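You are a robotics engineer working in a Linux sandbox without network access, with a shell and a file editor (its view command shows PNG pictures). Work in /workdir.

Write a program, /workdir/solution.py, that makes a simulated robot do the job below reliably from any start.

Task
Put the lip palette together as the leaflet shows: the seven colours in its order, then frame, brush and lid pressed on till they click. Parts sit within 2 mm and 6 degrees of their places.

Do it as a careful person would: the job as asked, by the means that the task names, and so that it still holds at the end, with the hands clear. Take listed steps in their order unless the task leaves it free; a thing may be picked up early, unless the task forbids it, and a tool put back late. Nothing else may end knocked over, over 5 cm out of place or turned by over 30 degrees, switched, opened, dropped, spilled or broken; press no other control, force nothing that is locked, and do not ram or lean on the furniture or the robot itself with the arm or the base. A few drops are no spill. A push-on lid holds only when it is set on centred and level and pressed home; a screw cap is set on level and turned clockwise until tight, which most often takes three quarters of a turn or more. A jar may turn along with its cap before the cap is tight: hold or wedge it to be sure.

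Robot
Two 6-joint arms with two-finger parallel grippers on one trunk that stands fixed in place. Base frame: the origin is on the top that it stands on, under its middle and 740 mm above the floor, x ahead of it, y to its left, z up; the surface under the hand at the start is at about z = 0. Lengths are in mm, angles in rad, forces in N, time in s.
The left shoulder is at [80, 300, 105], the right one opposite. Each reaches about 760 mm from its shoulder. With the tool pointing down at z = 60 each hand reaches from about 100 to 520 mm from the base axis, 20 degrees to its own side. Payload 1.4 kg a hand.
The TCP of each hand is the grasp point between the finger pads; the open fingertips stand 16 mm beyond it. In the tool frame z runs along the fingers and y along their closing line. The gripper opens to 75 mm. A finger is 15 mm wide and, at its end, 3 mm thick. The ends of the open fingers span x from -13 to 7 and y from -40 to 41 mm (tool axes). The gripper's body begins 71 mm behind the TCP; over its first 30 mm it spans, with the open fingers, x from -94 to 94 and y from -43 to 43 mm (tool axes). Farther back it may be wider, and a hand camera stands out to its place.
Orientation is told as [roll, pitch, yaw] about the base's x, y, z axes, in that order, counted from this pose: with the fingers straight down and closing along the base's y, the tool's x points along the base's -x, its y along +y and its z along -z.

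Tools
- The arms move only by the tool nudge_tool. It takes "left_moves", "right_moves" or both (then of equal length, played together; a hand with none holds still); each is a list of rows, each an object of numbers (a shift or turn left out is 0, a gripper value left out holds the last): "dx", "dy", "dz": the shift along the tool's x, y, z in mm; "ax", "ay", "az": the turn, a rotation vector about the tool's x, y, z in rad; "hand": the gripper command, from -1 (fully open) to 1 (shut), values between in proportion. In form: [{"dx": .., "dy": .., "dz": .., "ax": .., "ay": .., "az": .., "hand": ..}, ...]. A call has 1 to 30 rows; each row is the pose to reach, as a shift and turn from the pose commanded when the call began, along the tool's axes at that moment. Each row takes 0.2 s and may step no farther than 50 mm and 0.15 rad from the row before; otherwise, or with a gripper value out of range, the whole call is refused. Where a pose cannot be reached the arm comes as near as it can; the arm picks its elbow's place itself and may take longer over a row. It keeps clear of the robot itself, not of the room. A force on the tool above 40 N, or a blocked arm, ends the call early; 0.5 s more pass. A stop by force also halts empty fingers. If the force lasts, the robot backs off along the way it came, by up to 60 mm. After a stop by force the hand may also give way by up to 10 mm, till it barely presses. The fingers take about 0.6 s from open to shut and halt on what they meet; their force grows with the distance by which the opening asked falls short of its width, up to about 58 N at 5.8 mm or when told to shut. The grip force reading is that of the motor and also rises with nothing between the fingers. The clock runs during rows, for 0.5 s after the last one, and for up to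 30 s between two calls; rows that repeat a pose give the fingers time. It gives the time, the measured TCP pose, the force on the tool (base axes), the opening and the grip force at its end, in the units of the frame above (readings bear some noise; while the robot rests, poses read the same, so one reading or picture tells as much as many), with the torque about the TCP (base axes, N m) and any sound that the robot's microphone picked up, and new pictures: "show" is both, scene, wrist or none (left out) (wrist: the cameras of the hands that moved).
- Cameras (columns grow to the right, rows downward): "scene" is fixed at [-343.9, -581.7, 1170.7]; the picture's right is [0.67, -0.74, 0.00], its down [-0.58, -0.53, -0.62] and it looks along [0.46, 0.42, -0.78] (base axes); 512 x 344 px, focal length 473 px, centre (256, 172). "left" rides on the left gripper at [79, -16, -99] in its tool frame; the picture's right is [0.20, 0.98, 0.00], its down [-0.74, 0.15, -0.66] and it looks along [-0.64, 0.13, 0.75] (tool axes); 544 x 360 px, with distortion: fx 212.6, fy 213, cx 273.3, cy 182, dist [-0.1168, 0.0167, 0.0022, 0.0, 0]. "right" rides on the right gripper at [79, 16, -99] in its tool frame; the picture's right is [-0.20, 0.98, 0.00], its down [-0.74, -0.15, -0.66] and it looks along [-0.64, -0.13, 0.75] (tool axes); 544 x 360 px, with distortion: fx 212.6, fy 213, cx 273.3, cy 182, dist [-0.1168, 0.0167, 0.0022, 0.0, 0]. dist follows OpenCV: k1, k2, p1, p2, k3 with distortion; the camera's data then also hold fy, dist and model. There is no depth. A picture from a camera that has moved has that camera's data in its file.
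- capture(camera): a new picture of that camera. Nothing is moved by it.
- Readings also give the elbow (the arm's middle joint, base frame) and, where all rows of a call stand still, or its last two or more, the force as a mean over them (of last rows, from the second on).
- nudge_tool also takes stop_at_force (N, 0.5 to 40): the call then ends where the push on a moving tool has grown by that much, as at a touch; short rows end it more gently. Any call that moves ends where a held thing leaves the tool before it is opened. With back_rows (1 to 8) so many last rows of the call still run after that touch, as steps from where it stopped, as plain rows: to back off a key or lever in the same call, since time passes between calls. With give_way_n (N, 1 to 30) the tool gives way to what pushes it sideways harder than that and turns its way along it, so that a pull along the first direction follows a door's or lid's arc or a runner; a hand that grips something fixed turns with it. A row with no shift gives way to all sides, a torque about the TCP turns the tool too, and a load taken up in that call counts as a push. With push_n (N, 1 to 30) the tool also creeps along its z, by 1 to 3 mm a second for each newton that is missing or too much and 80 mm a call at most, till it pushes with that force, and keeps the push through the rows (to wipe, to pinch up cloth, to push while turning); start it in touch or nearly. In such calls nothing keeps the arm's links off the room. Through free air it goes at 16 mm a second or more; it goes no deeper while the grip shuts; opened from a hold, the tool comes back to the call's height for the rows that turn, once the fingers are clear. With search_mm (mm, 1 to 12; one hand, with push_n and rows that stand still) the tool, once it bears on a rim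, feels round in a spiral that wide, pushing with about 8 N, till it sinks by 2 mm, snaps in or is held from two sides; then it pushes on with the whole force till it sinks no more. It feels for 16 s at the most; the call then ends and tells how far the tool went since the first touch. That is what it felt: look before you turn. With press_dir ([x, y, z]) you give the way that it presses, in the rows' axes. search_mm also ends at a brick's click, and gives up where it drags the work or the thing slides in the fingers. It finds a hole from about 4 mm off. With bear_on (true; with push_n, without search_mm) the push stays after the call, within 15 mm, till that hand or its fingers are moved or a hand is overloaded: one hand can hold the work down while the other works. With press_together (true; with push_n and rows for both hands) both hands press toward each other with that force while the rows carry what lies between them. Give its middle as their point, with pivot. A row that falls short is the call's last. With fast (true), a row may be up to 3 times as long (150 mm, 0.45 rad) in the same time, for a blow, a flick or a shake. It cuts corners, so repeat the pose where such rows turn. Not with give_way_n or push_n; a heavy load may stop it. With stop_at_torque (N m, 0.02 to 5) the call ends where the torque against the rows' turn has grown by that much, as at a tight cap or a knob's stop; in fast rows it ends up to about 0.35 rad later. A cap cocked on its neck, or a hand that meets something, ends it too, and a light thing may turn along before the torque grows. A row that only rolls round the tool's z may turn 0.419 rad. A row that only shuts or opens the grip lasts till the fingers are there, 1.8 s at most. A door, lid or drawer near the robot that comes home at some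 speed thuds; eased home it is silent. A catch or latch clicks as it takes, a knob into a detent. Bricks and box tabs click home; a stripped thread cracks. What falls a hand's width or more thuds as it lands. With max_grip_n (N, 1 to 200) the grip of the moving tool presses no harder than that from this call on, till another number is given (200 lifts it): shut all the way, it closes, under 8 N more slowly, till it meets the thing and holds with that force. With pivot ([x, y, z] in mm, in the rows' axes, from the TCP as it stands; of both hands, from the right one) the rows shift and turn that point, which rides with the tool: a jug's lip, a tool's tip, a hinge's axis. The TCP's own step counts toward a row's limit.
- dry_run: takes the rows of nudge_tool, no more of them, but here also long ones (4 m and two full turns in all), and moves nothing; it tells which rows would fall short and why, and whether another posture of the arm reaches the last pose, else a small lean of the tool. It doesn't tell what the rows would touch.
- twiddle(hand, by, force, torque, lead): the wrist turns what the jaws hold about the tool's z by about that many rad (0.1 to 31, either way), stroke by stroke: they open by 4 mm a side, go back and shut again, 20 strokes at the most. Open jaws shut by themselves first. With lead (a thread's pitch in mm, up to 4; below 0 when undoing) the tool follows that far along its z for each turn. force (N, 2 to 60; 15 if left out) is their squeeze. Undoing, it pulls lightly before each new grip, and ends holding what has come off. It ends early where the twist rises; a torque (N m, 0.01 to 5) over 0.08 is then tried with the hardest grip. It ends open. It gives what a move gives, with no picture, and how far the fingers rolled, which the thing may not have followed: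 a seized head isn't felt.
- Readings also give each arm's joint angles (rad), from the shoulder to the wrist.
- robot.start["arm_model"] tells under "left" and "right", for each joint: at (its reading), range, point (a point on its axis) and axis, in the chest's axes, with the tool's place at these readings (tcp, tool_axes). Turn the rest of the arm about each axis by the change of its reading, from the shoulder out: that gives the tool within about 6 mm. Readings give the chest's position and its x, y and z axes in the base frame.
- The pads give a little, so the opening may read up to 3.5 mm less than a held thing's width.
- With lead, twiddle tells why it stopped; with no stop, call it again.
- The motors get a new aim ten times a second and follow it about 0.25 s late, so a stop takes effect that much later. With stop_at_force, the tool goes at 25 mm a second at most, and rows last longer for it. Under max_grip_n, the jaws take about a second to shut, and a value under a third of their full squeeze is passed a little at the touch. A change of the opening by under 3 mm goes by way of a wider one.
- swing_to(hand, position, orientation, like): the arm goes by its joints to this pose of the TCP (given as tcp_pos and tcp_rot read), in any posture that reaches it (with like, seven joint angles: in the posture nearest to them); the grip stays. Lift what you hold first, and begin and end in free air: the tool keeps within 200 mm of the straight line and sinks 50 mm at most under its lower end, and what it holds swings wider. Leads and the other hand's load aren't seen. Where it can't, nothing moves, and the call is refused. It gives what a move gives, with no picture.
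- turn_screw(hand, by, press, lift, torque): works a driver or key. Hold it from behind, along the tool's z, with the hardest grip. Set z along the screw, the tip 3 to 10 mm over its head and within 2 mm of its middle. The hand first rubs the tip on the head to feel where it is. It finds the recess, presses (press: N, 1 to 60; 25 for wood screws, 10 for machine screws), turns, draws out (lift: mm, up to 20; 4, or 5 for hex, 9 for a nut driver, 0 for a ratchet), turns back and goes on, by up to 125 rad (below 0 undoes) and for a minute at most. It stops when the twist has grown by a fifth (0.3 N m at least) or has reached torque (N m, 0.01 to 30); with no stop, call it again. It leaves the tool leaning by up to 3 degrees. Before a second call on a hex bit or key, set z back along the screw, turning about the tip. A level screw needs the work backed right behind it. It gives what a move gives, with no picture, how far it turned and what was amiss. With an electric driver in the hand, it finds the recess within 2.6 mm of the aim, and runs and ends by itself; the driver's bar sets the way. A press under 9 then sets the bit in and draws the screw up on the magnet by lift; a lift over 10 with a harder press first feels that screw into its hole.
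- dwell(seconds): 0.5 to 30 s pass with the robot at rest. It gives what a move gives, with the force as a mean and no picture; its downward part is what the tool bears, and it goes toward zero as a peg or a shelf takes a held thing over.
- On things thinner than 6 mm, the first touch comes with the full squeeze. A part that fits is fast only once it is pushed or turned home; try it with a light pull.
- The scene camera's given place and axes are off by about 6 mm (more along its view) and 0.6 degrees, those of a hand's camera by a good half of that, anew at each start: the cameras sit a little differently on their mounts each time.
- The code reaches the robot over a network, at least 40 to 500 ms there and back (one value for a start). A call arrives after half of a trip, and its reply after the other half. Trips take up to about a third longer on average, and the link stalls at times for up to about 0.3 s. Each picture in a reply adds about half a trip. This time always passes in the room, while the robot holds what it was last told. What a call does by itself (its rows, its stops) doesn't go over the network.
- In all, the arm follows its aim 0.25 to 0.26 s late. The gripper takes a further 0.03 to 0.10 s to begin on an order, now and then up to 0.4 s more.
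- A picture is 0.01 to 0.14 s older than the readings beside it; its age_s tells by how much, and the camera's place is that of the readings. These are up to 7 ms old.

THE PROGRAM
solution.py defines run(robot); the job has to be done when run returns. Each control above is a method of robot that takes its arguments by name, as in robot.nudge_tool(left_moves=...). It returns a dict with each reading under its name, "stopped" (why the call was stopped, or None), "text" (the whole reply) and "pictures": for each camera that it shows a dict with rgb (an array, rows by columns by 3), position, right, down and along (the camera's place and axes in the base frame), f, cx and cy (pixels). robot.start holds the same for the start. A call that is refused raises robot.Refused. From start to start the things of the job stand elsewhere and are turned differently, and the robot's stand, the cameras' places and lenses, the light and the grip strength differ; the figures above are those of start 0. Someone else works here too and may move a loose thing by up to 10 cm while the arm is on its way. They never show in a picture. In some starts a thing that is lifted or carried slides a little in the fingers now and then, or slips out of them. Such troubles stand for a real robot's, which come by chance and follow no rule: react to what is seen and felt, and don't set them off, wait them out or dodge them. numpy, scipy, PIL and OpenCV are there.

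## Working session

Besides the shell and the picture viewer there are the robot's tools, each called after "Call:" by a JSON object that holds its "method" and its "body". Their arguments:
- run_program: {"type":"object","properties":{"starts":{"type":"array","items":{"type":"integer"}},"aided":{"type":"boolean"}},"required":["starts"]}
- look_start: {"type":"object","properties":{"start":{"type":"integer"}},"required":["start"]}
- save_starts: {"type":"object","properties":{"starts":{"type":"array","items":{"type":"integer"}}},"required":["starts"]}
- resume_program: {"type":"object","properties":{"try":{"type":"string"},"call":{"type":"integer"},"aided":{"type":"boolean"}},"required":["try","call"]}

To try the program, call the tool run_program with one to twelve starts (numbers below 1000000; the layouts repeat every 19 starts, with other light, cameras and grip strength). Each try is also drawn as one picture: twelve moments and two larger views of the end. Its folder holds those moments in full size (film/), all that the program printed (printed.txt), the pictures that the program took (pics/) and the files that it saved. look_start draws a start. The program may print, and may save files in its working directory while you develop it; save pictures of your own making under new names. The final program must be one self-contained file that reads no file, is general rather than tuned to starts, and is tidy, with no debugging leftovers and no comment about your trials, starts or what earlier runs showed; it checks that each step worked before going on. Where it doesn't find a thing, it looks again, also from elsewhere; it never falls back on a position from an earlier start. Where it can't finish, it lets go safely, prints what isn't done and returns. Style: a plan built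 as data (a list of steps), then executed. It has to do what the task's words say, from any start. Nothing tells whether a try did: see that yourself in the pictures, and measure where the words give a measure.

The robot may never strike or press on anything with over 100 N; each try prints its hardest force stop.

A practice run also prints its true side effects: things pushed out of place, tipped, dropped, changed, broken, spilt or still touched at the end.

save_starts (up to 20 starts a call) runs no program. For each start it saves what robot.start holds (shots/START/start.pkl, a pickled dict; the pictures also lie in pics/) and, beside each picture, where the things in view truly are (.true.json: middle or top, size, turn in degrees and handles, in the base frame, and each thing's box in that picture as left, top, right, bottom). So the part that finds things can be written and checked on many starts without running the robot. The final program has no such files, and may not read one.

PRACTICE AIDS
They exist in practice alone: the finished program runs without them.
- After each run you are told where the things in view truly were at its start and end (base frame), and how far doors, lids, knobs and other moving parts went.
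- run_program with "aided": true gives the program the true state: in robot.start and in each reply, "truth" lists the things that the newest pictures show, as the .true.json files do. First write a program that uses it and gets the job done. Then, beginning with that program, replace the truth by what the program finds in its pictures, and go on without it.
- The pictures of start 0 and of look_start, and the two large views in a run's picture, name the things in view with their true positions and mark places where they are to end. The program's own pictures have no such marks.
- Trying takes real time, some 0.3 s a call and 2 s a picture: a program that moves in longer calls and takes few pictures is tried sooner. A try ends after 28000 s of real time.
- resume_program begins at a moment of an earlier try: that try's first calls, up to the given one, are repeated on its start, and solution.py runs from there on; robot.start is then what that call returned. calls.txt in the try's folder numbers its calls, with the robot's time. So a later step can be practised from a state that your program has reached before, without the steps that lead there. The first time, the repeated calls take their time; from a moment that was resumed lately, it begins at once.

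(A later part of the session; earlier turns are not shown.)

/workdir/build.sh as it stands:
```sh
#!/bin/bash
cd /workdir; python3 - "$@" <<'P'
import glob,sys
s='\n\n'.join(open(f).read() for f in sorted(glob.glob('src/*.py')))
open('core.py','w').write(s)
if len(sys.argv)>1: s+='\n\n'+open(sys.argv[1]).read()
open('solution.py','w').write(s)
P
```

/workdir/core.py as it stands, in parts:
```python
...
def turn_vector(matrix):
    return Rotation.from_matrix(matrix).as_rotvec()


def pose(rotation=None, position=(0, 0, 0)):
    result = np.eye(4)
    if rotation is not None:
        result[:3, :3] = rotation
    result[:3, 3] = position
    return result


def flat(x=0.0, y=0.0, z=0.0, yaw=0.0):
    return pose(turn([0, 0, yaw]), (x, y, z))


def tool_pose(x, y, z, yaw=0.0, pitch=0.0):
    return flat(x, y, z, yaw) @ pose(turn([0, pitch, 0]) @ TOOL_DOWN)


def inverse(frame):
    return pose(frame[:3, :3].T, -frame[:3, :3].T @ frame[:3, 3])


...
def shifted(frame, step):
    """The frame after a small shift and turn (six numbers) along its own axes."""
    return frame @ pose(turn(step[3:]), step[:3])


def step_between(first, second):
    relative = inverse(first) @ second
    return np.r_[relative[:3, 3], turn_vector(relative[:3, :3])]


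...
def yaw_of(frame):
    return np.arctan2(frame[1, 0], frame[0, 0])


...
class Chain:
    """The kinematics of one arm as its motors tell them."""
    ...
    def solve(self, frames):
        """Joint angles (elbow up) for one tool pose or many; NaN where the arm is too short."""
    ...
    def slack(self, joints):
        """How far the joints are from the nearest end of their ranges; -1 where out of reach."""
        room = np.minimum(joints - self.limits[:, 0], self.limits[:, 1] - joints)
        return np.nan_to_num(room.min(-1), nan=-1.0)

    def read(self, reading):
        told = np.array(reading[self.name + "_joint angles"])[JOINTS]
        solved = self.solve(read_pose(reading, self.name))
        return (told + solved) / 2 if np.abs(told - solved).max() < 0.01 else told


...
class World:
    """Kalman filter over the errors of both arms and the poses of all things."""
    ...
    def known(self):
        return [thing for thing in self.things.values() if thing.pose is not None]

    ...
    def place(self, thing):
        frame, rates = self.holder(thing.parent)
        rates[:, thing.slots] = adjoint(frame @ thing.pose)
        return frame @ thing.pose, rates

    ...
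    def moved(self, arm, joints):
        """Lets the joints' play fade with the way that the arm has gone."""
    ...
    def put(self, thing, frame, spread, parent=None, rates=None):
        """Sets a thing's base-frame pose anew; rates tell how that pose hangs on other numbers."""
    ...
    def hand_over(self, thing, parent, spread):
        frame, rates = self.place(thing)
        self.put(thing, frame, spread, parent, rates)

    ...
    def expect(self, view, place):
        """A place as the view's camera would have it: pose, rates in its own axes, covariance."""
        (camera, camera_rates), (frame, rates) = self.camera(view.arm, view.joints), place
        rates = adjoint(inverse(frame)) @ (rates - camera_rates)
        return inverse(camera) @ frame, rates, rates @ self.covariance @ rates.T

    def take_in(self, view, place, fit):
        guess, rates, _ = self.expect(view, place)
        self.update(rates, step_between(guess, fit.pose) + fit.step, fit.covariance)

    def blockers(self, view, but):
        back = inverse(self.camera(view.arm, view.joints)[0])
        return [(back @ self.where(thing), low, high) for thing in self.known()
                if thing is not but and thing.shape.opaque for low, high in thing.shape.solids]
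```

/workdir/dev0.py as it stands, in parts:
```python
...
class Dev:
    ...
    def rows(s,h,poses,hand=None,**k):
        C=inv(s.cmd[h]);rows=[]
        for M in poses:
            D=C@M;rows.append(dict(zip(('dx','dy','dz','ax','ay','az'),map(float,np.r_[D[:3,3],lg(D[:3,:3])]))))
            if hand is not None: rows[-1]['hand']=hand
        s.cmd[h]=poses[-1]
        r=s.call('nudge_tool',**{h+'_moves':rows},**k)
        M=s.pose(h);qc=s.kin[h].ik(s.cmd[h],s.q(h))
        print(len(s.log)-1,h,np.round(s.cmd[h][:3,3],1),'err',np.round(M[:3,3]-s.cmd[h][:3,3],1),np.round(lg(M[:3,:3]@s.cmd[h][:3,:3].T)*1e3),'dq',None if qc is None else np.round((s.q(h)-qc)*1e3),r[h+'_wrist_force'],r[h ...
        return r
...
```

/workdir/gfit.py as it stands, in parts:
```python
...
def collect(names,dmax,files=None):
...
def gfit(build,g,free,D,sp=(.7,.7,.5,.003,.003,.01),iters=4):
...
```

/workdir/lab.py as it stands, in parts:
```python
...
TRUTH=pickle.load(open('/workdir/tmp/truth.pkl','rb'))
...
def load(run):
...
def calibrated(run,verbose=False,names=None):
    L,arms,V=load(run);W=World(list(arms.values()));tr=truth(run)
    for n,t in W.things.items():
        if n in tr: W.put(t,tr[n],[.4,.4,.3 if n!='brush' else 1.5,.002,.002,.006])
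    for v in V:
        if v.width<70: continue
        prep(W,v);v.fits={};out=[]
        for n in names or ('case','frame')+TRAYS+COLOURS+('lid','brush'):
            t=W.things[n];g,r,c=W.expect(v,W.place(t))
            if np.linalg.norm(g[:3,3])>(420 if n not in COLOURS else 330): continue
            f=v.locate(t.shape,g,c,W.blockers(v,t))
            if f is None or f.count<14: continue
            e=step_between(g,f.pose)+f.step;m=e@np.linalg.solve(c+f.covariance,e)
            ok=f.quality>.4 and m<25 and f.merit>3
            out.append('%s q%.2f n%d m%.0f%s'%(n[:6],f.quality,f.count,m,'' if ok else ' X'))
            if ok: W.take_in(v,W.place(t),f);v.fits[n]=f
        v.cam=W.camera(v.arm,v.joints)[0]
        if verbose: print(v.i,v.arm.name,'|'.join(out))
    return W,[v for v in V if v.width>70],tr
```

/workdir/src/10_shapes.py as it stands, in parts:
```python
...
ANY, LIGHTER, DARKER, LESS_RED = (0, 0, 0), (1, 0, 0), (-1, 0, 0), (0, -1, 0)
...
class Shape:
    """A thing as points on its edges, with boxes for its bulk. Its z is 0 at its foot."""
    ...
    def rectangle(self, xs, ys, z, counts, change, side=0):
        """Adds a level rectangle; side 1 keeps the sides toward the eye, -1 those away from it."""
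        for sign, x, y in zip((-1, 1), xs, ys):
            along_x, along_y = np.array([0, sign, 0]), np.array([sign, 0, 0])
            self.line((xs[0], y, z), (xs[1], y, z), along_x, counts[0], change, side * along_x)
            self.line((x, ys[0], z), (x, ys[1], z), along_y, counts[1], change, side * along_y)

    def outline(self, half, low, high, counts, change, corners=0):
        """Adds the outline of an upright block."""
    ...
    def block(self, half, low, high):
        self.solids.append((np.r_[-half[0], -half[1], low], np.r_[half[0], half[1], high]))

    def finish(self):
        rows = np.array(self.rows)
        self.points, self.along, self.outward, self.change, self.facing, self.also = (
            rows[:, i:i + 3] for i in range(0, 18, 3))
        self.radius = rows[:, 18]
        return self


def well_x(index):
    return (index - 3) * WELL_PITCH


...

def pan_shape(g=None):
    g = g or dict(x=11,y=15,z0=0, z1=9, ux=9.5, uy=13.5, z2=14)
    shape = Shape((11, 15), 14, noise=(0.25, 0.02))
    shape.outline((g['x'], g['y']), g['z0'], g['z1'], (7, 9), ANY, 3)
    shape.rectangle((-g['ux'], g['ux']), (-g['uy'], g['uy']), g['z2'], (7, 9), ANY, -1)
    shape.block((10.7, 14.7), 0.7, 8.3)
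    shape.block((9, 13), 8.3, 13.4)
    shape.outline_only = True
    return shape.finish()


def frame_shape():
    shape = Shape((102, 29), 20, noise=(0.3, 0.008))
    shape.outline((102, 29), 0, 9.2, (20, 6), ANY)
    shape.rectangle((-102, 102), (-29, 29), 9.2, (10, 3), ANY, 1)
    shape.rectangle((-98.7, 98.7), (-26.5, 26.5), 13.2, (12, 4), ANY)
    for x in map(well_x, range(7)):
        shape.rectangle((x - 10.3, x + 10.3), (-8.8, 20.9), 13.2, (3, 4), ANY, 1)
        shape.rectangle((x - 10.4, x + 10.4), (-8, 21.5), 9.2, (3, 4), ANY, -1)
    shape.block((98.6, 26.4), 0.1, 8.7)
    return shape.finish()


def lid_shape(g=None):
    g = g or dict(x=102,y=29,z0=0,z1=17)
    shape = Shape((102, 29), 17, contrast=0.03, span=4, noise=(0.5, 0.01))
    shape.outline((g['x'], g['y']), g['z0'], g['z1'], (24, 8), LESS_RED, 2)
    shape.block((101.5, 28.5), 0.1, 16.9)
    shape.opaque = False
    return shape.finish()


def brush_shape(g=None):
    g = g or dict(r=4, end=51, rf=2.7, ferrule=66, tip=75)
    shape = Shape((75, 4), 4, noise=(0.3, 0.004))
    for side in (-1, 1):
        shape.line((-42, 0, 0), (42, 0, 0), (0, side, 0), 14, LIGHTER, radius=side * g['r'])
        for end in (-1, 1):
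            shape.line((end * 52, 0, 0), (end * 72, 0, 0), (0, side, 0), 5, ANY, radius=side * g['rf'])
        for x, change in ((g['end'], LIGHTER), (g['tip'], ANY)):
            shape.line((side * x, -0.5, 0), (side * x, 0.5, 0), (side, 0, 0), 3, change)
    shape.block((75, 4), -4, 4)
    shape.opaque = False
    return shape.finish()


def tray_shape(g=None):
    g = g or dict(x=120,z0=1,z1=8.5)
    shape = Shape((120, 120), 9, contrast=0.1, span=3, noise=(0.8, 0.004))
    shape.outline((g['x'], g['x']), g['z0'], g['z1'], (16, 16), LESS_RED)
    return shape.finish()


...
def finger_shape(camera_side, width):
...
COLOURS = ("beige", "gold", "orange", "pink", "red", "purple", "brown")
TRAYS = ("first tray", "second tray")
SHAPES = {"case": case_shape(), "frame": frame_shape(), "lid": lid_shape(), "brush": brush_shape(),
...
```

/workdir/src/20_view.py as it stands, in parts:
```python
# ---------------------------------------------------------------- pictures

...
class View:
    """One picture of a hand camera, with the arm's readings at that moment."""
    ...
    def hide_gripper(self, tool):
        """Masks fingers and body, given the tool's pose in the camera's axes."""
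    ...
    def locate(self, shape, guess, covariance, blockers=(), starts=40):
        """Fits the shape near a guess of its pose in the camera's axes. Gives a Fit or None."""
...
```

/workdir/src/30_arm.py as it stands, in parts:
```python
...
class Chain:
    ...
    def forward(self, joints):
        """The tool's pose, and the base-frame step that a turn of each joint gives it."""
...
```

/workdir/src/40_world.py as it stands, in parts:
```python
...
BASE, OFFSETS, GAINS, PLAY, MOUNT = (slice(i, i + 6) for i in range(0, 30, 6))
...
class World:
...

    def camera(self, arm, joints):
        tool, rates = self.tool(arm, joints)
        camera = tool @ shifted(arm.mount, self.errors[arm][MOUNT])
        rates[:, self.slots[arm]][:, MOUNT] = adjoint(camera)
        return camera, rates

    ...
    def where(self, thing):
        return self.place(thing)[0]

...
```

View /workdir/tmp/a.png

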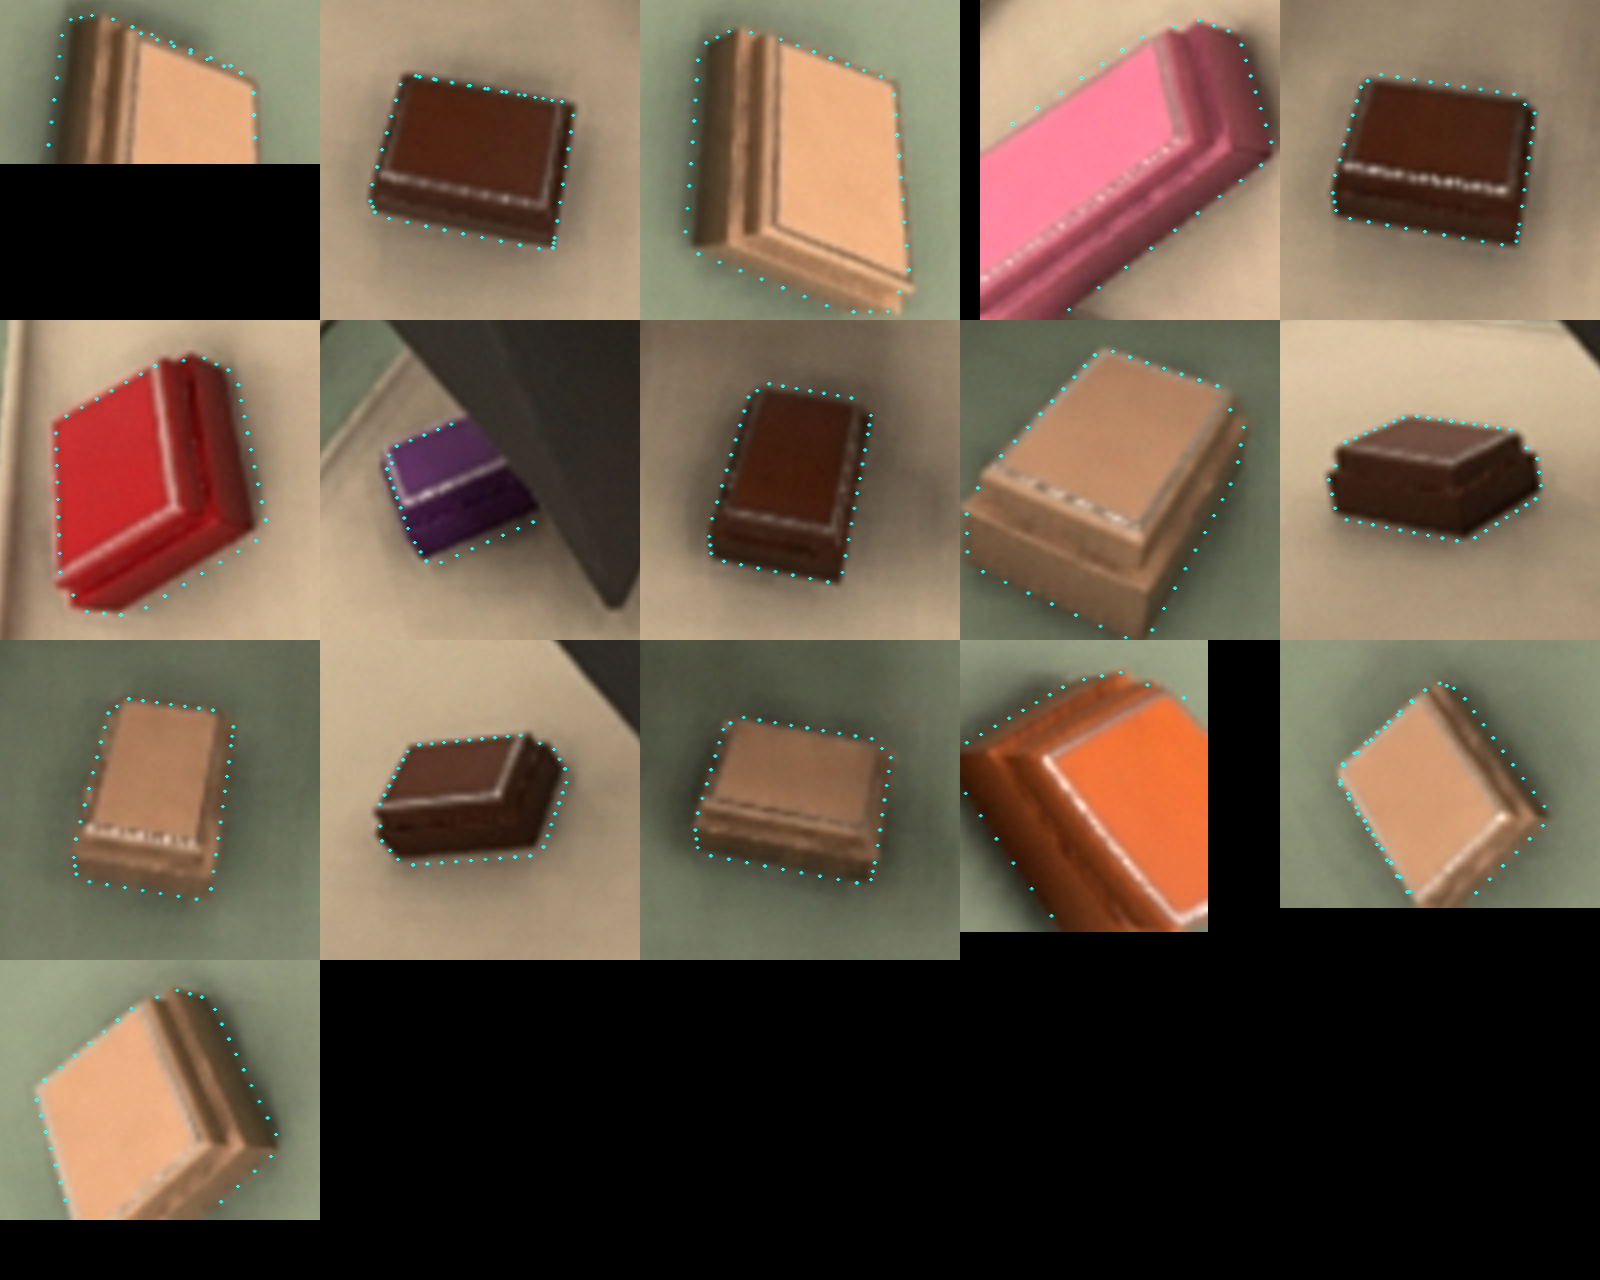

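```bash
cd /workdir && sed -i 's/shape.block((10.7, 14.7), 0.7, 8.3)/shape.block((10.6, 14.6), 3, 9)/; s/shape.block((9, 13), 8.3, 13.4)/shape.block((8.6, 12.6), 9, 13.4)/' src/10_shapes.py && ./build.sh && cat > u6.py <<'E'
from gfit import *
D=collect(COLOURS,240);g=dict(x=11,y=15,z0=1.7, z1=9.7, ux=9, uy=13, z2=14)
gfit(pan_shape,g,['x','y','z0','z1','ux','uy'],D)
E
time python3 u6.py
```

```text
{'x': 10.76, 'y': 14.72, 'z0': 1.91, 'z1': 9.95, 'ux': 8.79, 'uy': 12.79, 'z2': 14} q 0.681 rms 0.489 49 sd [0.04 0.04 0.14 0.19 0.1  0.11]
{'x': 10.74, 'y': 14.76, 'z0': 1.76, 'z1': 9.63, 'ux': 8.62, 'uy': 12.61, 'z2': 14} q 0.726 rms 0.43 49 sd [0.04 0.04 0.15 0.2  0.1  0.12]
{'x': 10.71, 'y': 14.77, 'z0': 1.66, 'z1': 9.56, 'ux': 8.58, 'uy': 12.61, 'z2': 14} q 0.726 rms 0.432 49 sd [0.04 0.05 0.15 0.2  0.11 0.12]
{'x': 10.69, 'y': 14.78, 'z0': 1.67, 'z1': 9.52, 'ux': 8.61, 'uy': 12.58, 'z2': 14} q 0.727 rms 0.428 49 sd [0.04 0.05 0.15 0.21 0.11 0.12]
real	0m18.315s
user	0m13.656s
sys	0m1.247s
```

```bash
cd /workdir && python3 - <<'E'
s=open('src/10_shapes.py').read()
a=s.index('def pan_shape');b=s.index('def frame_shape')
s=s[:a]+'''def pan_shape():
    shape = Shape((11, 15), 14, noise=(0.25, 0.02))
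    shape.outline((10.7, 14.75), 1.7, 9.5, (7, 9), ANY, 3)
    shape.rectangle((-8.6, 8.6), (-12.6, 12.6), 14, (7, 9), ANY, -1)
    shape.block((10.5, 14.55), 2.5, 9)
    shape.block((8.4, 12.4), 9, 13.4)
    shape.outline_only = True
    return shape.finish()


'''+s[b:]
s=s.replace("def lid_shape(g=None):\n    g = g or dict(x=102,y=29,z0=0,z1=17)\n","def lid_shape():\n").replace("(g['x'], g['y']), g['z0'], g['z1'], (24, 8)","(102.1, 29.15), 0.4, 16.5, (24, 8)")
s=s.replace("def brush_shape(g=None):\n    g = g or dict(r=4, end=51, rf=2.7, ferrule=66, tip=75)\n","def brush_shape():\n").replace("g['r']","3.7").replace("g['rf']","2.6").replace("g['end']","50.5").replace("g['tip']","74.7")
s=s.replace("def tray_shape(g=None):\n    g = g or dict(x=120,z0=1,z1=8.5)\n","def tray_shape():\n").replace("(g['x'], g['x']), g['z0'], g['z1']","(120.6, 120.6), 4, 8")
open('src/10_shapes.py','w').write(s)
E
./build.sh
cat > u8.py <<'E'
from lab import *
import glob
rows=[]
for run in TRUTH:
    L=pickle.load(open(run+'/log.pkl','rb'));arms={h:Chain(L[0],h) for h in('left','right')}
    prev={h:arms[h].at for h in arms};o={h:[] for h in arms}
    for r in L[1:]:
        if r['call'][0]!='nudge_tool': continue
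        h='left' if 'left_moves' in r['call'][1] else 'right';a=arms[h];qc=a.solve(r['cmd'][h]);q=a.read(r)
        d=qc-prev[h];prev[h]=qc
        if np.abs(d).max()>.05: o[h].append(np.where(np.abs(d)>.04,(qc-q)*np.sign(d)*1e3,np.nan));rows.append((np.sign(d)*(np.abs(d)>.04),(qc-q)*1e3,qc))
    for h in o: print(run[5:],h[0],np.nanmean(o[h],0).round(1),np.nanstd(o[h],0).round(1))
S,E,Q=map(np.array,zip(*rows))
for j in range(6): print(j,[(E[S[:,j]==s,j].mean().round(1),E[S[:,j]==s,j].std().round(1)) for s in(-1,1)])
E
python3 u8.py
```

```text
006_start4 l [ 4.9  4.   1.7 -1.6  4.   5. ] [2.  3.7 7.  2.6 1.3 2. ]
006_start4 r [3.1 4.5 6.2 5.  3.5 4.2] [1.6 5.  5.3 3.9 0.1 2.3]
006_start9 l [1.8 4.4 5.5 3.6 1.8 2.7] [2.2 6.7 6.7 5.2 2.2 3.6]
006_start9 r [ 2.9  3.7  4.8  4.6  3.3 -0.7] [3.5 5.5 4.9 0.9 0.3 3.5]
007_start0 l [4.  3.7 3.  2.9 2.4 2.7] [4.6 4.8 7.5 3.3 2.2 5.2]
007_start0 r [2.3 3.3 4.2 6.5 7.5 5.4] [2.6 4.1 6.4 8.1 0.8 4. ]
007_start1 l [2.3 4.8 4.2 5.2 3.4 3.4] [2.  1.8 3.8 2.5 2.9 3. ]
007_start1 r [4.1 4.  3.8 3.3 2.5 4. ] [2.5 3.  2.2 0.9 1.  3.4]
007_start12 l [3.6 3.9 4.  3.  0.9 2.8] [2.7 5.1 6.  3.  2.3 4.8]
007_start12 r [3.  4.8 6.1 8.9 3.7 3.1] [3.9 3.1 2.5 7.8 0.1 2.7]
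007_start13 l [0.3 7.3 7.1 5.8 2.6 1.4] [4.3 3.2 4.4 2.6 2.8 4.6]
007_start13 r [0.5 5.3 1.9 1.5 1.4 1.1] [4.7 3.4 4.2 6.6 2.1 5.2]
007_start16 l [2.  4.7 5.2 3.4 3.5 2.7] [1.6 2.8 2.3 1.7 0.9 2.8]
007_start16 r [3.3 6.2 7.3 6.1 3.7 5.4] [2.4 4.4 5.5 3.2 0.7 1.2]
007_start17 l [2.9 2.5 2.  0.8 4.  1.7] [2.2 4.5 6.6 4.7 3.  3. ]
007_start17 r [2.3 4.  4.8 4.3 3.8 2.5] [2.1 2.7 3.3 3.6 0.9 3.6]
007_start3 l [3.  3.3 2.  3.2 3.8 3.8] [2.  3.4 6.1 3.5 2.4 2.7]
007_start3 r [2.3 5.4 0.8 2.2 3.6 3. ] [3.3 4.1 2.7 3.9 1.4 3.1]
007_start6 l [3.2 4.  7.6 7.2 7.8 5.8] [3.3 4.2 5.  5.1 0.6 1.7]
007_start6 r [3.5 7.1 8.8 6.8 0.5 2.9] [3.6 5.5 8.3 5.8 0.7 2.4]
007_start7 l [ 5.   3.3  1.6 -0.5  0.7  5.6] [2.3 3.6 4.3 3.4 2.6 2.9]
007_start7 r [2.8 4.3 4.3 2.5 4.6 4.8] [2.7 3.5 4.5 3.5 1.1 4.7]
0 [(np.float64(-3.1), np.float64(3.5)), (np.float64(2.6), np.float64(2.7))]
1 [(np.float64(-4.7), np.float64(4.0)), (np.float64(4.3), np.float64(4.5))]
2 [(np.float64(-4.8), np.float64(7.0)), (np.float64(4.0), np.float64(3.9))]
3 [(np.float64(-3.0), np.float64(3.2)), (np.float64(4.5), np.float64(6.2))]
4 [(np.float64(-2.4), np.float64(2.3)), (np.float64(4.2), np.float64(2.4))]
5 [(np.float64(-3.1), np.float64(4.2)), (np.float64(3.6), np.float64(3.3))]
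```

```bash
cd /workdir && python3 -c "
import pickle
L=pickle.load(open('runs/007_start0/log.pkl','rb'))
t=L[0]['truth'];print(type(t),len(t));print(t[0] if isinstance(t,list) else list(t.items())[:2]);print([x for x in t if 'frame' in str(x)][:1]); print([x['name'] for x in L[1]['truth']])
print(L[0]['arm_model']['left'])
"; cat runs/007_start0/calls.txt | head -5 | cut -c1-300; ls runs/007_start0
```

```text
<class 'list'> 14
{'name': 'palette case', 'centre': [209.0, -54.0, 5.0], 'size': [204.0, 58.0, 9.0], 'yaw': -76.0, 'tilt': 0, 'foot_top_z': [0.0, 9.0]}
[{'name': 'palette frame', 'centre': [275.0, -318.0, 15.0], 'size': [204.0, 58.0, 20.0], 'yaw': -96.0, 'tilt': 0, 'foot_top_z': [5.0, 25.0]}]
['palette case', 'beige colour pan', 'gold colour pan', 'orange colour pan', 'pink colour pan', 'red colour pan', 'purple colour pan', 'brown colour pan', 'palette frame', 'lip brush', 'clear palette lid', 'refill tray', 'cover tray', 'palette leaflet']
{'at': [0.00681, 0.44803, 0.0, 1.34286, 1.37323, 1.56765, 0.00681], 'range': [[-2.58309, 3.01942], [-1.53589, 2.05949], [0.0, 0.0], [0.03491, 3.05433], [-1.53589, 1.53589], [0.03491, 3.10669], [-2.05949, 2.05949]], 'point': [[60.0, 300.0, -40.9], [80.0, 299.8, 0.0], [80.0, 299.8, 0.0], [194.4, 299.1, 238.0], [446.6, 297.3, 243.0], [484.4, 297.1, 168.1], [444.1, 297.3, 133.7]], 'axis': [[0.0, 0.0, -1.0], [0.0068, 1.0, 0.0], [0.0, 0.0, 0.0], [0.0068, 1.0, 0.0], [0.0068, 1.0, 0.0], [0.9997, -0.0068, -0.0227], [0.0227, 0.003, 0.9997]], 'slides': [False, False, False, False, False, False, False], 'tcp': [397.1, 296.9, 3.8], 'tool_axes': [[-0.9997, 0.0, 0.0227], [-0.0001, 1.0, -0.003], [-0.0227, -0.003, -0.9997]]}
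1 1.8 s nudge_tool
2 4.7 s nudge_tool
3 8.2 s nudge_tool
4 11.4 s nudge_tool
5 14.8 s nudge_tool
calls.txt
film
film.png
log.pkl
out.txt
pics
printed.txt
solution.py
```

```bash
cd /workdir && cat >> src/30_arm.py <<'E'


class Arm(Chain):
    """One arm with the joint angles that it was told to take and what it last read."""

    def __init__(self, start, name):
        super().__init__(start, name)
        self.aim, self.opening = self.read(start), 75.0
        self.note(start)

    def note(self, reading):
        self.joints, self.width = self.read(reading), reading[self.name + "_width"]
        self.force = np.array(reading[self.name + "_wrist_force"])

    def rows(self, path):
        told = self.forward(self.aim)[0]
        return [dict(zip(("dx", "dy", "dz", "ax", "ay", "az"),
                         step_between(told, self.forward(joints)[0]).tolist()),
                     hand=1 - self.opening / 37.5) for joints in path]
E
python3 - <<'E'
s=open('/workdir/src/40_world.py').read()
s=s.replace('''    def camera(self, arm, joints):''','''    def joints_for(self, arm, frames):
        """The joint readings at which the tool truly has that pose, or each of these poses."""
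        errors, foot = self.errors[arm], pose(None, arm.points[0])
        joints = arm.solve(foot @ inverse(shifted(foot, errors[BASE])) @ frames)
        return arm.at + (joints - arm.at - errors[OFFSETS] - errors[PLAY]) / (1 + errors[GAINS])

    def camera(self, arm, joints):''')
open('/workdir/src/40_world.py','w').write(s)
E
cat > e1.py <<'E'
import pickle
def run(robot):
    np.set_printoptions(precision=1,suppress=True,linewidth=200)
    a=Arm(robot.start,'left');rng=np.random.default_rng(0);log=[]
    def play(path):
        r=robot.nudge_tool(left_moves=a.rows(path));a.aim=path[-1];a.note(r);return r
    SG=np.array([1,1,-1,1,1,1])
    for base in (tool_pose(400,200,60,-.5),tool_pose(280,-50,60,-1.2)):
        q=a.solve(base);play(list(np.linspace(a.aim,q,20)[1:]))
        for name in ('slow','ff','d11','d6','dd','dhold'):
            E=[]
            for i in range(8):
                dz=(15 if i%2 else -15)
                tgt=base.copy();tgt[:3,3]+=[*rng.normal(0,1.5,2),dz/2];q=a.solve(tgt)
                line=list(np.linspace(a.aim,q,6)[1:])
                if name=='slow': play(line)
                elif name=='ff':
                    d=q-a.joints;ff=np.clip(d/0.002,-1,1)*0.0045;play(list(np.linspace(a.joints+ff,q+ff,6)[1:]))
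                elif name=='d11': play(line[1::2]+[q+SG*A*1e-3 for A in(13,-12,11,-10,9,-8,7,-6,5,-4,0)])
                elif name=='d6': play(line[1::2]+[q+SG*A*1e-3 for A in(14,-12,10,-8,6,0)])
                elif name=='dd': play([p+SG*A*1e-3 for p,A in zip(list(np.linspace(a.aim,q,6)[1:])+[q]*4,(10,-10,10,-10,9,-8,6,-4,0))])
                elif name=='dhold': play(line[1::2]+[q+SG*A*1e-3 for A in(10,10,-8,-8,7,7,-6,-6,5,5,-4,-4,3,3,0)])
                e=(a.forward(a.joints)[0]-tgt)[:3,3];E.append(np.r_[e,(a.joints-q)*1e3]);log.append((name,q,a.joints,a.aim))
            E=np.array(E);print(name,'rms',np.sqrt((E**2).mean(0)),'down',E[0::2,:3].mean(0))
    pickle.dump(log,open('log.pkl','wb'))
E
./build.sh e1.py
```

```text
(no output)
```

Call:
{"method": "run_program", "body": {"starts": [0], "aided": true}}

```text
start 0: the program ran to its end; ended at 284 s after 98 calls; force stops 0; side effects: none; picture: runs/008_start0/film.png
truly, at the start (base frame, mm): palette case middle [209.0, -54.0, 5.0], turned -76.0 degrees; beige colour pan middle [297.0, 76.0, 7.0], turned -106.0 degrees; gold colour pan middle [376.0, 403.0, 7.0], turned -178.0 degrees; orange colour pan middle [173.0, 171.0, 7.0], turned 100.0 degrees; pink colour pan middle [247.0, 303.0, 12.0], turned -124.0 degrees; red colour pan middle [371.0, 328.0, 12.0], turned 93.0 degrees; purple colour pan middle [427.0, 168.0, 12.0], turned 134.0 degrees; brown colour pan middle [343.0, 185.0, 12.0], turned -1.0 degrees; palette frame middle [275.0, -318.0, 15.0], turned -96.0 degrees; lip brush middle [438.0, -334.0, 19.0], turned -96.0 degrees; clear palette lid middle [364.0, -327.0, 13.0], turned -96.0 degrees; cover tray middle [351.0, -325.0, 10.0], turned -96.0 degrees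; refill tray middle [345.0, 235.0, 5.0], turned -90.0 degrees; palette leaflet middle [595.0, 39.0, 133.0], turned -89.0 degrees
truly, at the end (base frame, mm): palette case middle [209.0, -54.0, 5.0], turned -76.0 degrees; beige colour pan middle [297.0, 76.0, 7.0], turned -106.0 degrees; gold colour pan middle [376.0, 403.0, 7.0], turned -178.0 degrees; orange colour pan middle [173.0, 171.0, 7.0], turned 100.0 degrees; red colour pan middle [371.0, 328.0, 12.0], turned 93.0 degrees; purple colour pan middle [434.0, 220.0, 12.0], turned 130.0 degrees; brown colour pan middle [343.0, 185.0, 12.0], turned -1.0 degrees; palette frame middle [275.0, -318.0, 15.0], turned -96.0 degrees; lip brush middle [438.0, -334.0, 19.0], turned -96.0 degrees; clear palette lid middle [364.0, -327.0, 13.0], turned -96.0 degrees; cover tray middle [351.0, -325.0, 10.0], turned -96.0 degrees; refill tray middle [345.0, 235.0, 5.0], turned -90.0 degrees; palette leaflet middle [595.0, 39.0, 133.0], turned -89.0 degrees
slow rms [1.1 0.5 2.7 1.8 4.8 9.1 6.3 1.2 3.2] down [1.1 0.2 0.9]
ff rms [0.6 1.1 2.  2.8 3.6 6.6 5.6 1.6 3.2] down [-0.1 -0.2 -0.9]
d11 rms [0.5 0.7 0.9 1.8 2.9 3.1 1.9 1.2 0.9] down [ 0.1  0.1 -0.8]
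d6 rms [0.3 0.6 0.8 1.8 2.4 2.5 2.8 1.3 2.1] down [-0.   0.3 -0.5]
dd rms [0.9 0.6 1.2 1.9 2.8 5.4 3.8 1.7 2.7] down [-0.7  0.  -0.6]
dhold rms [0.4 0.6 0.8 1.4 3.1 2.9 2.7 1.4 2.2] down [ 0.2  0.4 -0.3]
slow rms [1.  1.2 2.3 3.6 5.9 7.2 5.1 1.7 3.7] down [ 0.4  1.  -0.4]
ff rms [1.  0.6 1.2 1.7 5.3 5.2 2.9 3.4 1.5] down [ 0.7  0.6 -1.1]
d11 rms [0.4 0.5 1.3 1.1 3.7 8.6 6.8 1.1 1.8] down [ 0.2 -0.1 -1.3]
d6 rms [0.4 1.  1.  1.8 3.3 7.9 4.6 2.2 2. ] down [-0.1  0.2 -0.4]
dd rms [0.4 0.7 0.9 1.  2.6 4.6 2.9 1.3 2. ] down [-0.  -0.2 -0.1]
dhold rms [0.6 0.8 1.3 1.9 2.2 5.1 2.7 1.7 1.7] down [ 0.5  0.3 -0.6]
```

```bash
cd /workdir
cat > x0.py <<'E'
import pickle
np.set_printoptions(precision=1,suppress=True,linewidth=200)
TN={'palette case':'case','palette frame':'frame','lip brush':'brush','clear palette lid':'lid','cover tray':'first tray','refill tray':'second tray','palette leaflet':'leaflet',**{c+' colour pan':c for c in COLOURS}}
def tposes(tr):
    return {TN[t['name']]:flat(*t['centre'][:2],t['centre'][2] if 'brush' in t['name'] else t['foot_top_z'][0],np.radians(t['yaw'])) for t in tr}
DITHER=np.outer([14,-12,10,-8,6,0],[1,1,-1,1,1,1])*1e-3
class X:
    def __init__(s,robot,state=None):
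        s.r=robot;s.log=[];s.out=open('out.txt','w')
        if state:
            s.arms,s.W=pickle.load(open(state,'rb'));s.last=robot.start;return
        s.arms=[Arm(robot.start,n) for n in('left','right')];s.W=World(s.arms);s.last=robot.start;s.log=[robot.start]
        for n,p in tposes(robot.start['truth']).items():
            if n in s.W.things: s.W.put(s.W.things[n],p,[.6,.6,.3 if n!='brush' else 1,.002,.002,.01])
        for a in s.arms:
            v=View(robot.start['pictures'][a.name],a,a.joints,a.width);pl=s.W.tool(a,a.joints);g,_,c=s.W.expect(v,pl)
            s.W.take_in(v,pl,v.locate(finger_shape(a.camera_side,a.width),g,c+np.eye(6)*1e-8));s.see(v)
    def p(s,*a): print(*a,file=s.out,flush=True)
    def save(s,n='state.pkl'):
        pickle.dump((s.arms,s.W),open(n,'wb'));pickle.dump(s.log,open('log.pkl','wb'));s.p('saved',n,'at call',len(s.log)-1)
    def see(s,v):
        W=s.W;v.hide_gripper(W.expect(v,W.tool(v.arm,v.joints))[0]);out=[];seen=set()
        for t in W.known():
            g,r,c=W.expect(v,W.place(t))
            if np.linalg.norm(g[:3,3])>(330 if t.name not in COLOURS else 260): continue
            f=v.locate(t.shape,g,c,W.blockers(v,t))
            if f is None or f.count<14: continue
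            e=step_between(g,f.pose)+f.step;m=e@np.linalg.solve(c+f.covariance,e);ok=f.quality>.4 and m<25 and f.merit>3
            out.append('%s q%.2f n%d m%.0f%s'%(t.name[:6],f.quality,f.count,m,'' if ok else ' X'))
            if ok: W.take_in(v,W.place(t),f);seen.add(t.name)
        s.p('   see','|'.join(out));s.log[-1]['guess']={t.name:W.expect(v,W.place(t))[0] for t in W.known()};s.log[-1]['toolcam']=W.expect(v,W.tool(v.arm,v.joints))[0];return seen
    def play(s,a,path,pic=False,**k):
        path=list(path)
        while len(path)>30: s.play(a,path[:30],**k);path=path[30:]
        r=s.r.nudge_tool(**{a.name+'_moves':a.rows(path)},**({'show':'wrist'} if pic else {}),**k)
        a.aim=path[-1];a.note(r);s.W.moved(a,a.joints);s.log.append(r);s.last=r
        s.p(len(s.log)-1,a.name[0],'tcp',s.tool(a)[:3,3],'err',(a.forward(a.joints)[0]-a.forward(a.aim)[0])[:3,3],'F',a.force,'w',a.width,r[a.name+'_finger_force'],r['stopped'],[l for l in r['text'].split('\n') if not l.startswith(('left_','right_','time','chest')) and 'joints allow' not in l and l],{k:v for k,v in r.items() if 'sound' in k})
        if r['stopped']: a.aim=a.joints
        if pic: return s.see(View(r['pictures'][a.name],a,a.joints,a.width))
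    def tool(s,a): return s.W.tool(a,a.joints)[0]
    def line(s,a,M,step=25):
        A=s.W.tool(a,a.aim)[0];d=step_between(A,M);n=int(np.ceil(max(np.linalg.norm(d[:3])/step,np.linalg.norm(d[3:])/.1,.1)))
        return list(s.W.joints_for(a,np.array([shifted(A,d*(i+1)/n) for i in range(n)])))
    def go(s,a,M,pic=False,dither=True,step=25,**k):
        p=s.line(a,M,step);assert a.slack(np.array(p)).min()>0,p
        return s.play(a,p+list(p[-1]+DITHER) if dither else p,pic,**k)
    def transit(s,a,M,pic=True,z=70):
        A=s.tool(a);A[2,3]=max(A[2,3],z);B=M.copy();B[2,3]=max(B[2,3],z)
        p=s.line(a,A);qa,qb=p[-1],s.W.joints_for(a,B);assert a.slack(qb)>0,qb
        p+=list(np.linspace(qa,qb,2+int(np.abs(qb-qa).max()/.07))[1:]);s.play(a,p);return s.go(a,M,pic)
    def best(s,a,cands):
        return max(cands,key=lambda M:a.slack(s.W.joints_for(a,M)))
    def truth(s,*names):
        T=tposes(s.last['truth']);raw={TN[t['name']]:t for t in s.last['truth']}
        for n in names:
            if n in T: s.p('   TRUE',n,raw[n]['centre'],raw[n]['yaw'],'tilt',raw[n]['tilt'],raw[n]['foot_top_z'],'in case',(inverse(T['case'])@T[n])[:3,3] if 'case' in T else None,'est',s.W.where(s.W.things[n])[:3,3],np.degrees(yaw_of(s.W.where(s.W.things[n]))).round(1))
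    def resync(s,n):
        s.W.put(s.W.things[n],tposes(s.last['truth'])[n],[1,1,.3,.002,.002,.02])
    def pick(s,a,n,grip,width,force=25):
        W=s.W;t=W.things[n];up=lambda h:flat(z=h)@W.where(t)@grip
        a.opening=75;seen=s.transit(a,up(45))
        if n not in seen: s.resync(n);s.go(a,up(45),True)
        a.opening=min(width+16,75);seen=s.go(a,up(16),True)
        if n not in seen: s.resync(n);s.go(a,up(45));s.go(a,up(16),True)
        s.go(a,up(0),dither=False,step=5);s.truth(n)
        a.opening=0;s.play(a,[a.aim]*7,max_grip_n=force)
        g=inverse(s.tool(a))@W.where(t);s.p('   in hand',g[:3,3])
        sl=W.where(t);W.hand_over(t,a,[1,1,.7,.04,.02,.03] if n in COLOURS else [1,1.5,1,.04,.01,.03])
        s.go(a,flat(z=30)@s.tool(a),True);s.truth(n);s.p('   in hand',t.pose[:3,3],turn_vector(t.pose[:3,:3]@grip[:3,:3])*1e3)
    def servo(s,a,n,seat,h,tol=.6,tries=3):
        W=s.W;t=W.things[n];goal=lambda:flat(z=h)@W.where(W.things['case'])@seat
        for i in range(tries):
            s.go(a,goal()@inverse(t.pose),True);e=step_between(goal(),W.where(t));s.p('   miss',e[:3],e[3:]*1e3);s.truth(n)
            if np.abs(e[:2]).max()<tol: break
def gripT(x,z,yaw=0,pitch=0): return tool_pose(x,0,z,yaw,pitch)
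E
cat > e2.py <<'E'
def run(robot):
    x=X(robot);W=x.W;L,R=x.arms;case=W.things['case']
    x.transit(R,tool_pose(260,-470,130,-1.4))
    try:
      for i,n in enumerate(COLOURS[:3]):
        t=W.things[n]
        opts=[(gripT(0,21,g),flat(well_x(i),6,2,f)) for g in(0,np.pi) for f in(0,np.pi)]
        grip,seat=max(opts,key=lambda o:min(L.slack(W.joints_for(L,W.where(t)@o[0])),L.slack(W.joints_for(L,W.where(case)@o[1]@o[0]))))
        x.pick(L,n,grip,30)
        goal=lambda h:flat(z=h)@W.where(case)@seat@inverse(t.pose)
        x.transit(L,goal(30));x.truth(n,'case');x.servo(L,n,seat,12)
        x.go(L,goal(2),True,dither=False,step=3);x.truth(n,'case')
        L.opening=40;x.play(L,[L.aim]*4);W.hand_over(t,case,[1,1,2,.02,.02,.04])
        x.go(L,flat(z=35)@x.tool(L),True);x.truth(n,'case');x.p('  result',t.pose[:3,3])
    finally: x.save()
E
cat x0.py e2.py > tmp/e.py; ./build.sh tmp/e.py
```

```text
(no output)
```

Call:
{"method": "run_program", "body": {"starts": [0], "aided": true}}

```text
start 0: the program crashed; ended at 125 s after 43 calls; force stops 0; side effects: none; picture: runs/009_start0/film.png
truly, at the start (base frame, mm): palette case middle [209.0, -54.0, 5.0], turned -76.0 degrees; beige colour pan middle [297.0, 76.0, 7.0], turned -106.0 degrees; gold colour pan middle [376.0, 403.0, 7.0], turned -178.0 degrees; orange colour pan middle [173.0, 171.0, 7.0], turned 100.0 degrees; pink colour pan middle [247.0, 303.0, 12.0], turned -124.0 degrees; red colour pan middle [371.0, 328.0, 12.0], turned 93.0 degrees; purple colour pan middle [427.0, 168.0, 12.0], turned 134.0 degrees; brown colour pan middle [343.0, 185.0, 12.0], turned -1.0 degrees; palette frame middle [275.0, -318.0, 15.0], turned -96.0 degrees; lip brush middle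 [438.0, -334.0, 19.0], turned -96.0 degrees; clear palette lid middle [364.0, -327.0, 13.0], turned -96.0 degrees; cover tray middle [351.0, -325.0, 10.0], turned -96.0 degrees; refill tray middle [345.0, 235.0, 5.0], turned -90.0 degrees; palette leaflet middle [595.0, 39.0, 133.0], turned -89.0 degrees
truly, at the end (base frame, mm): palette case middle [209.0, -54.0, 5.0], turned -76.0 degrees; beige colour pan middle [196.0, 23.0, 14.0], turned -76.0 degrees; gold colour pan middle [202.0, 0.0, 12.0], turned 104.0 degrees; orange colour pan middle [208.0, -27.0, 13.0], turned 104.0 degrees; pink colour pan middle [247.0, 303.0, 12.0], turned -124.0 degrees; brown colour pan middle [343.0, 185.0, 12.0], turned -1.0 degrees; palette frame middle [275.0, -318.0, 15.0], turned -96.0 degrees; lip brush middle [438.0, -334.0, 19.0], turned -96.0 degrees; clear palette lid middle [364.0, -327.0, 13.0], turned -96.0 degrees; cover tray middle [351.0, -325.0, 10.0], turned -96.0 degrees; refill tray middle [345.0, 235.0, 5.0], turned -90.0 degrees; palette leaflet middle [595.0, 39.0, 133.0], turned -89.0 degrees
Traceback (most recent call last):
  File "solution.py", line 729, in run
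    finally: x.save()
             ~~~~~~^^
  File "solution.py", line 659, in save
    pickle.dump((s.arms,s.W),open(n,'wb'));pickle.dump(s.log,open('log.pkl','wb'));s.p('saved',n,'at call',len(s.log)-1)
    ~~~~~~~~~~~^^^^^^^^^^^^^^^^^^^^^^^^^^^
_pickle.PicklingError: Can't pickle <class '<run_path>.Arm'>: import of module '<run_path>' failed
```

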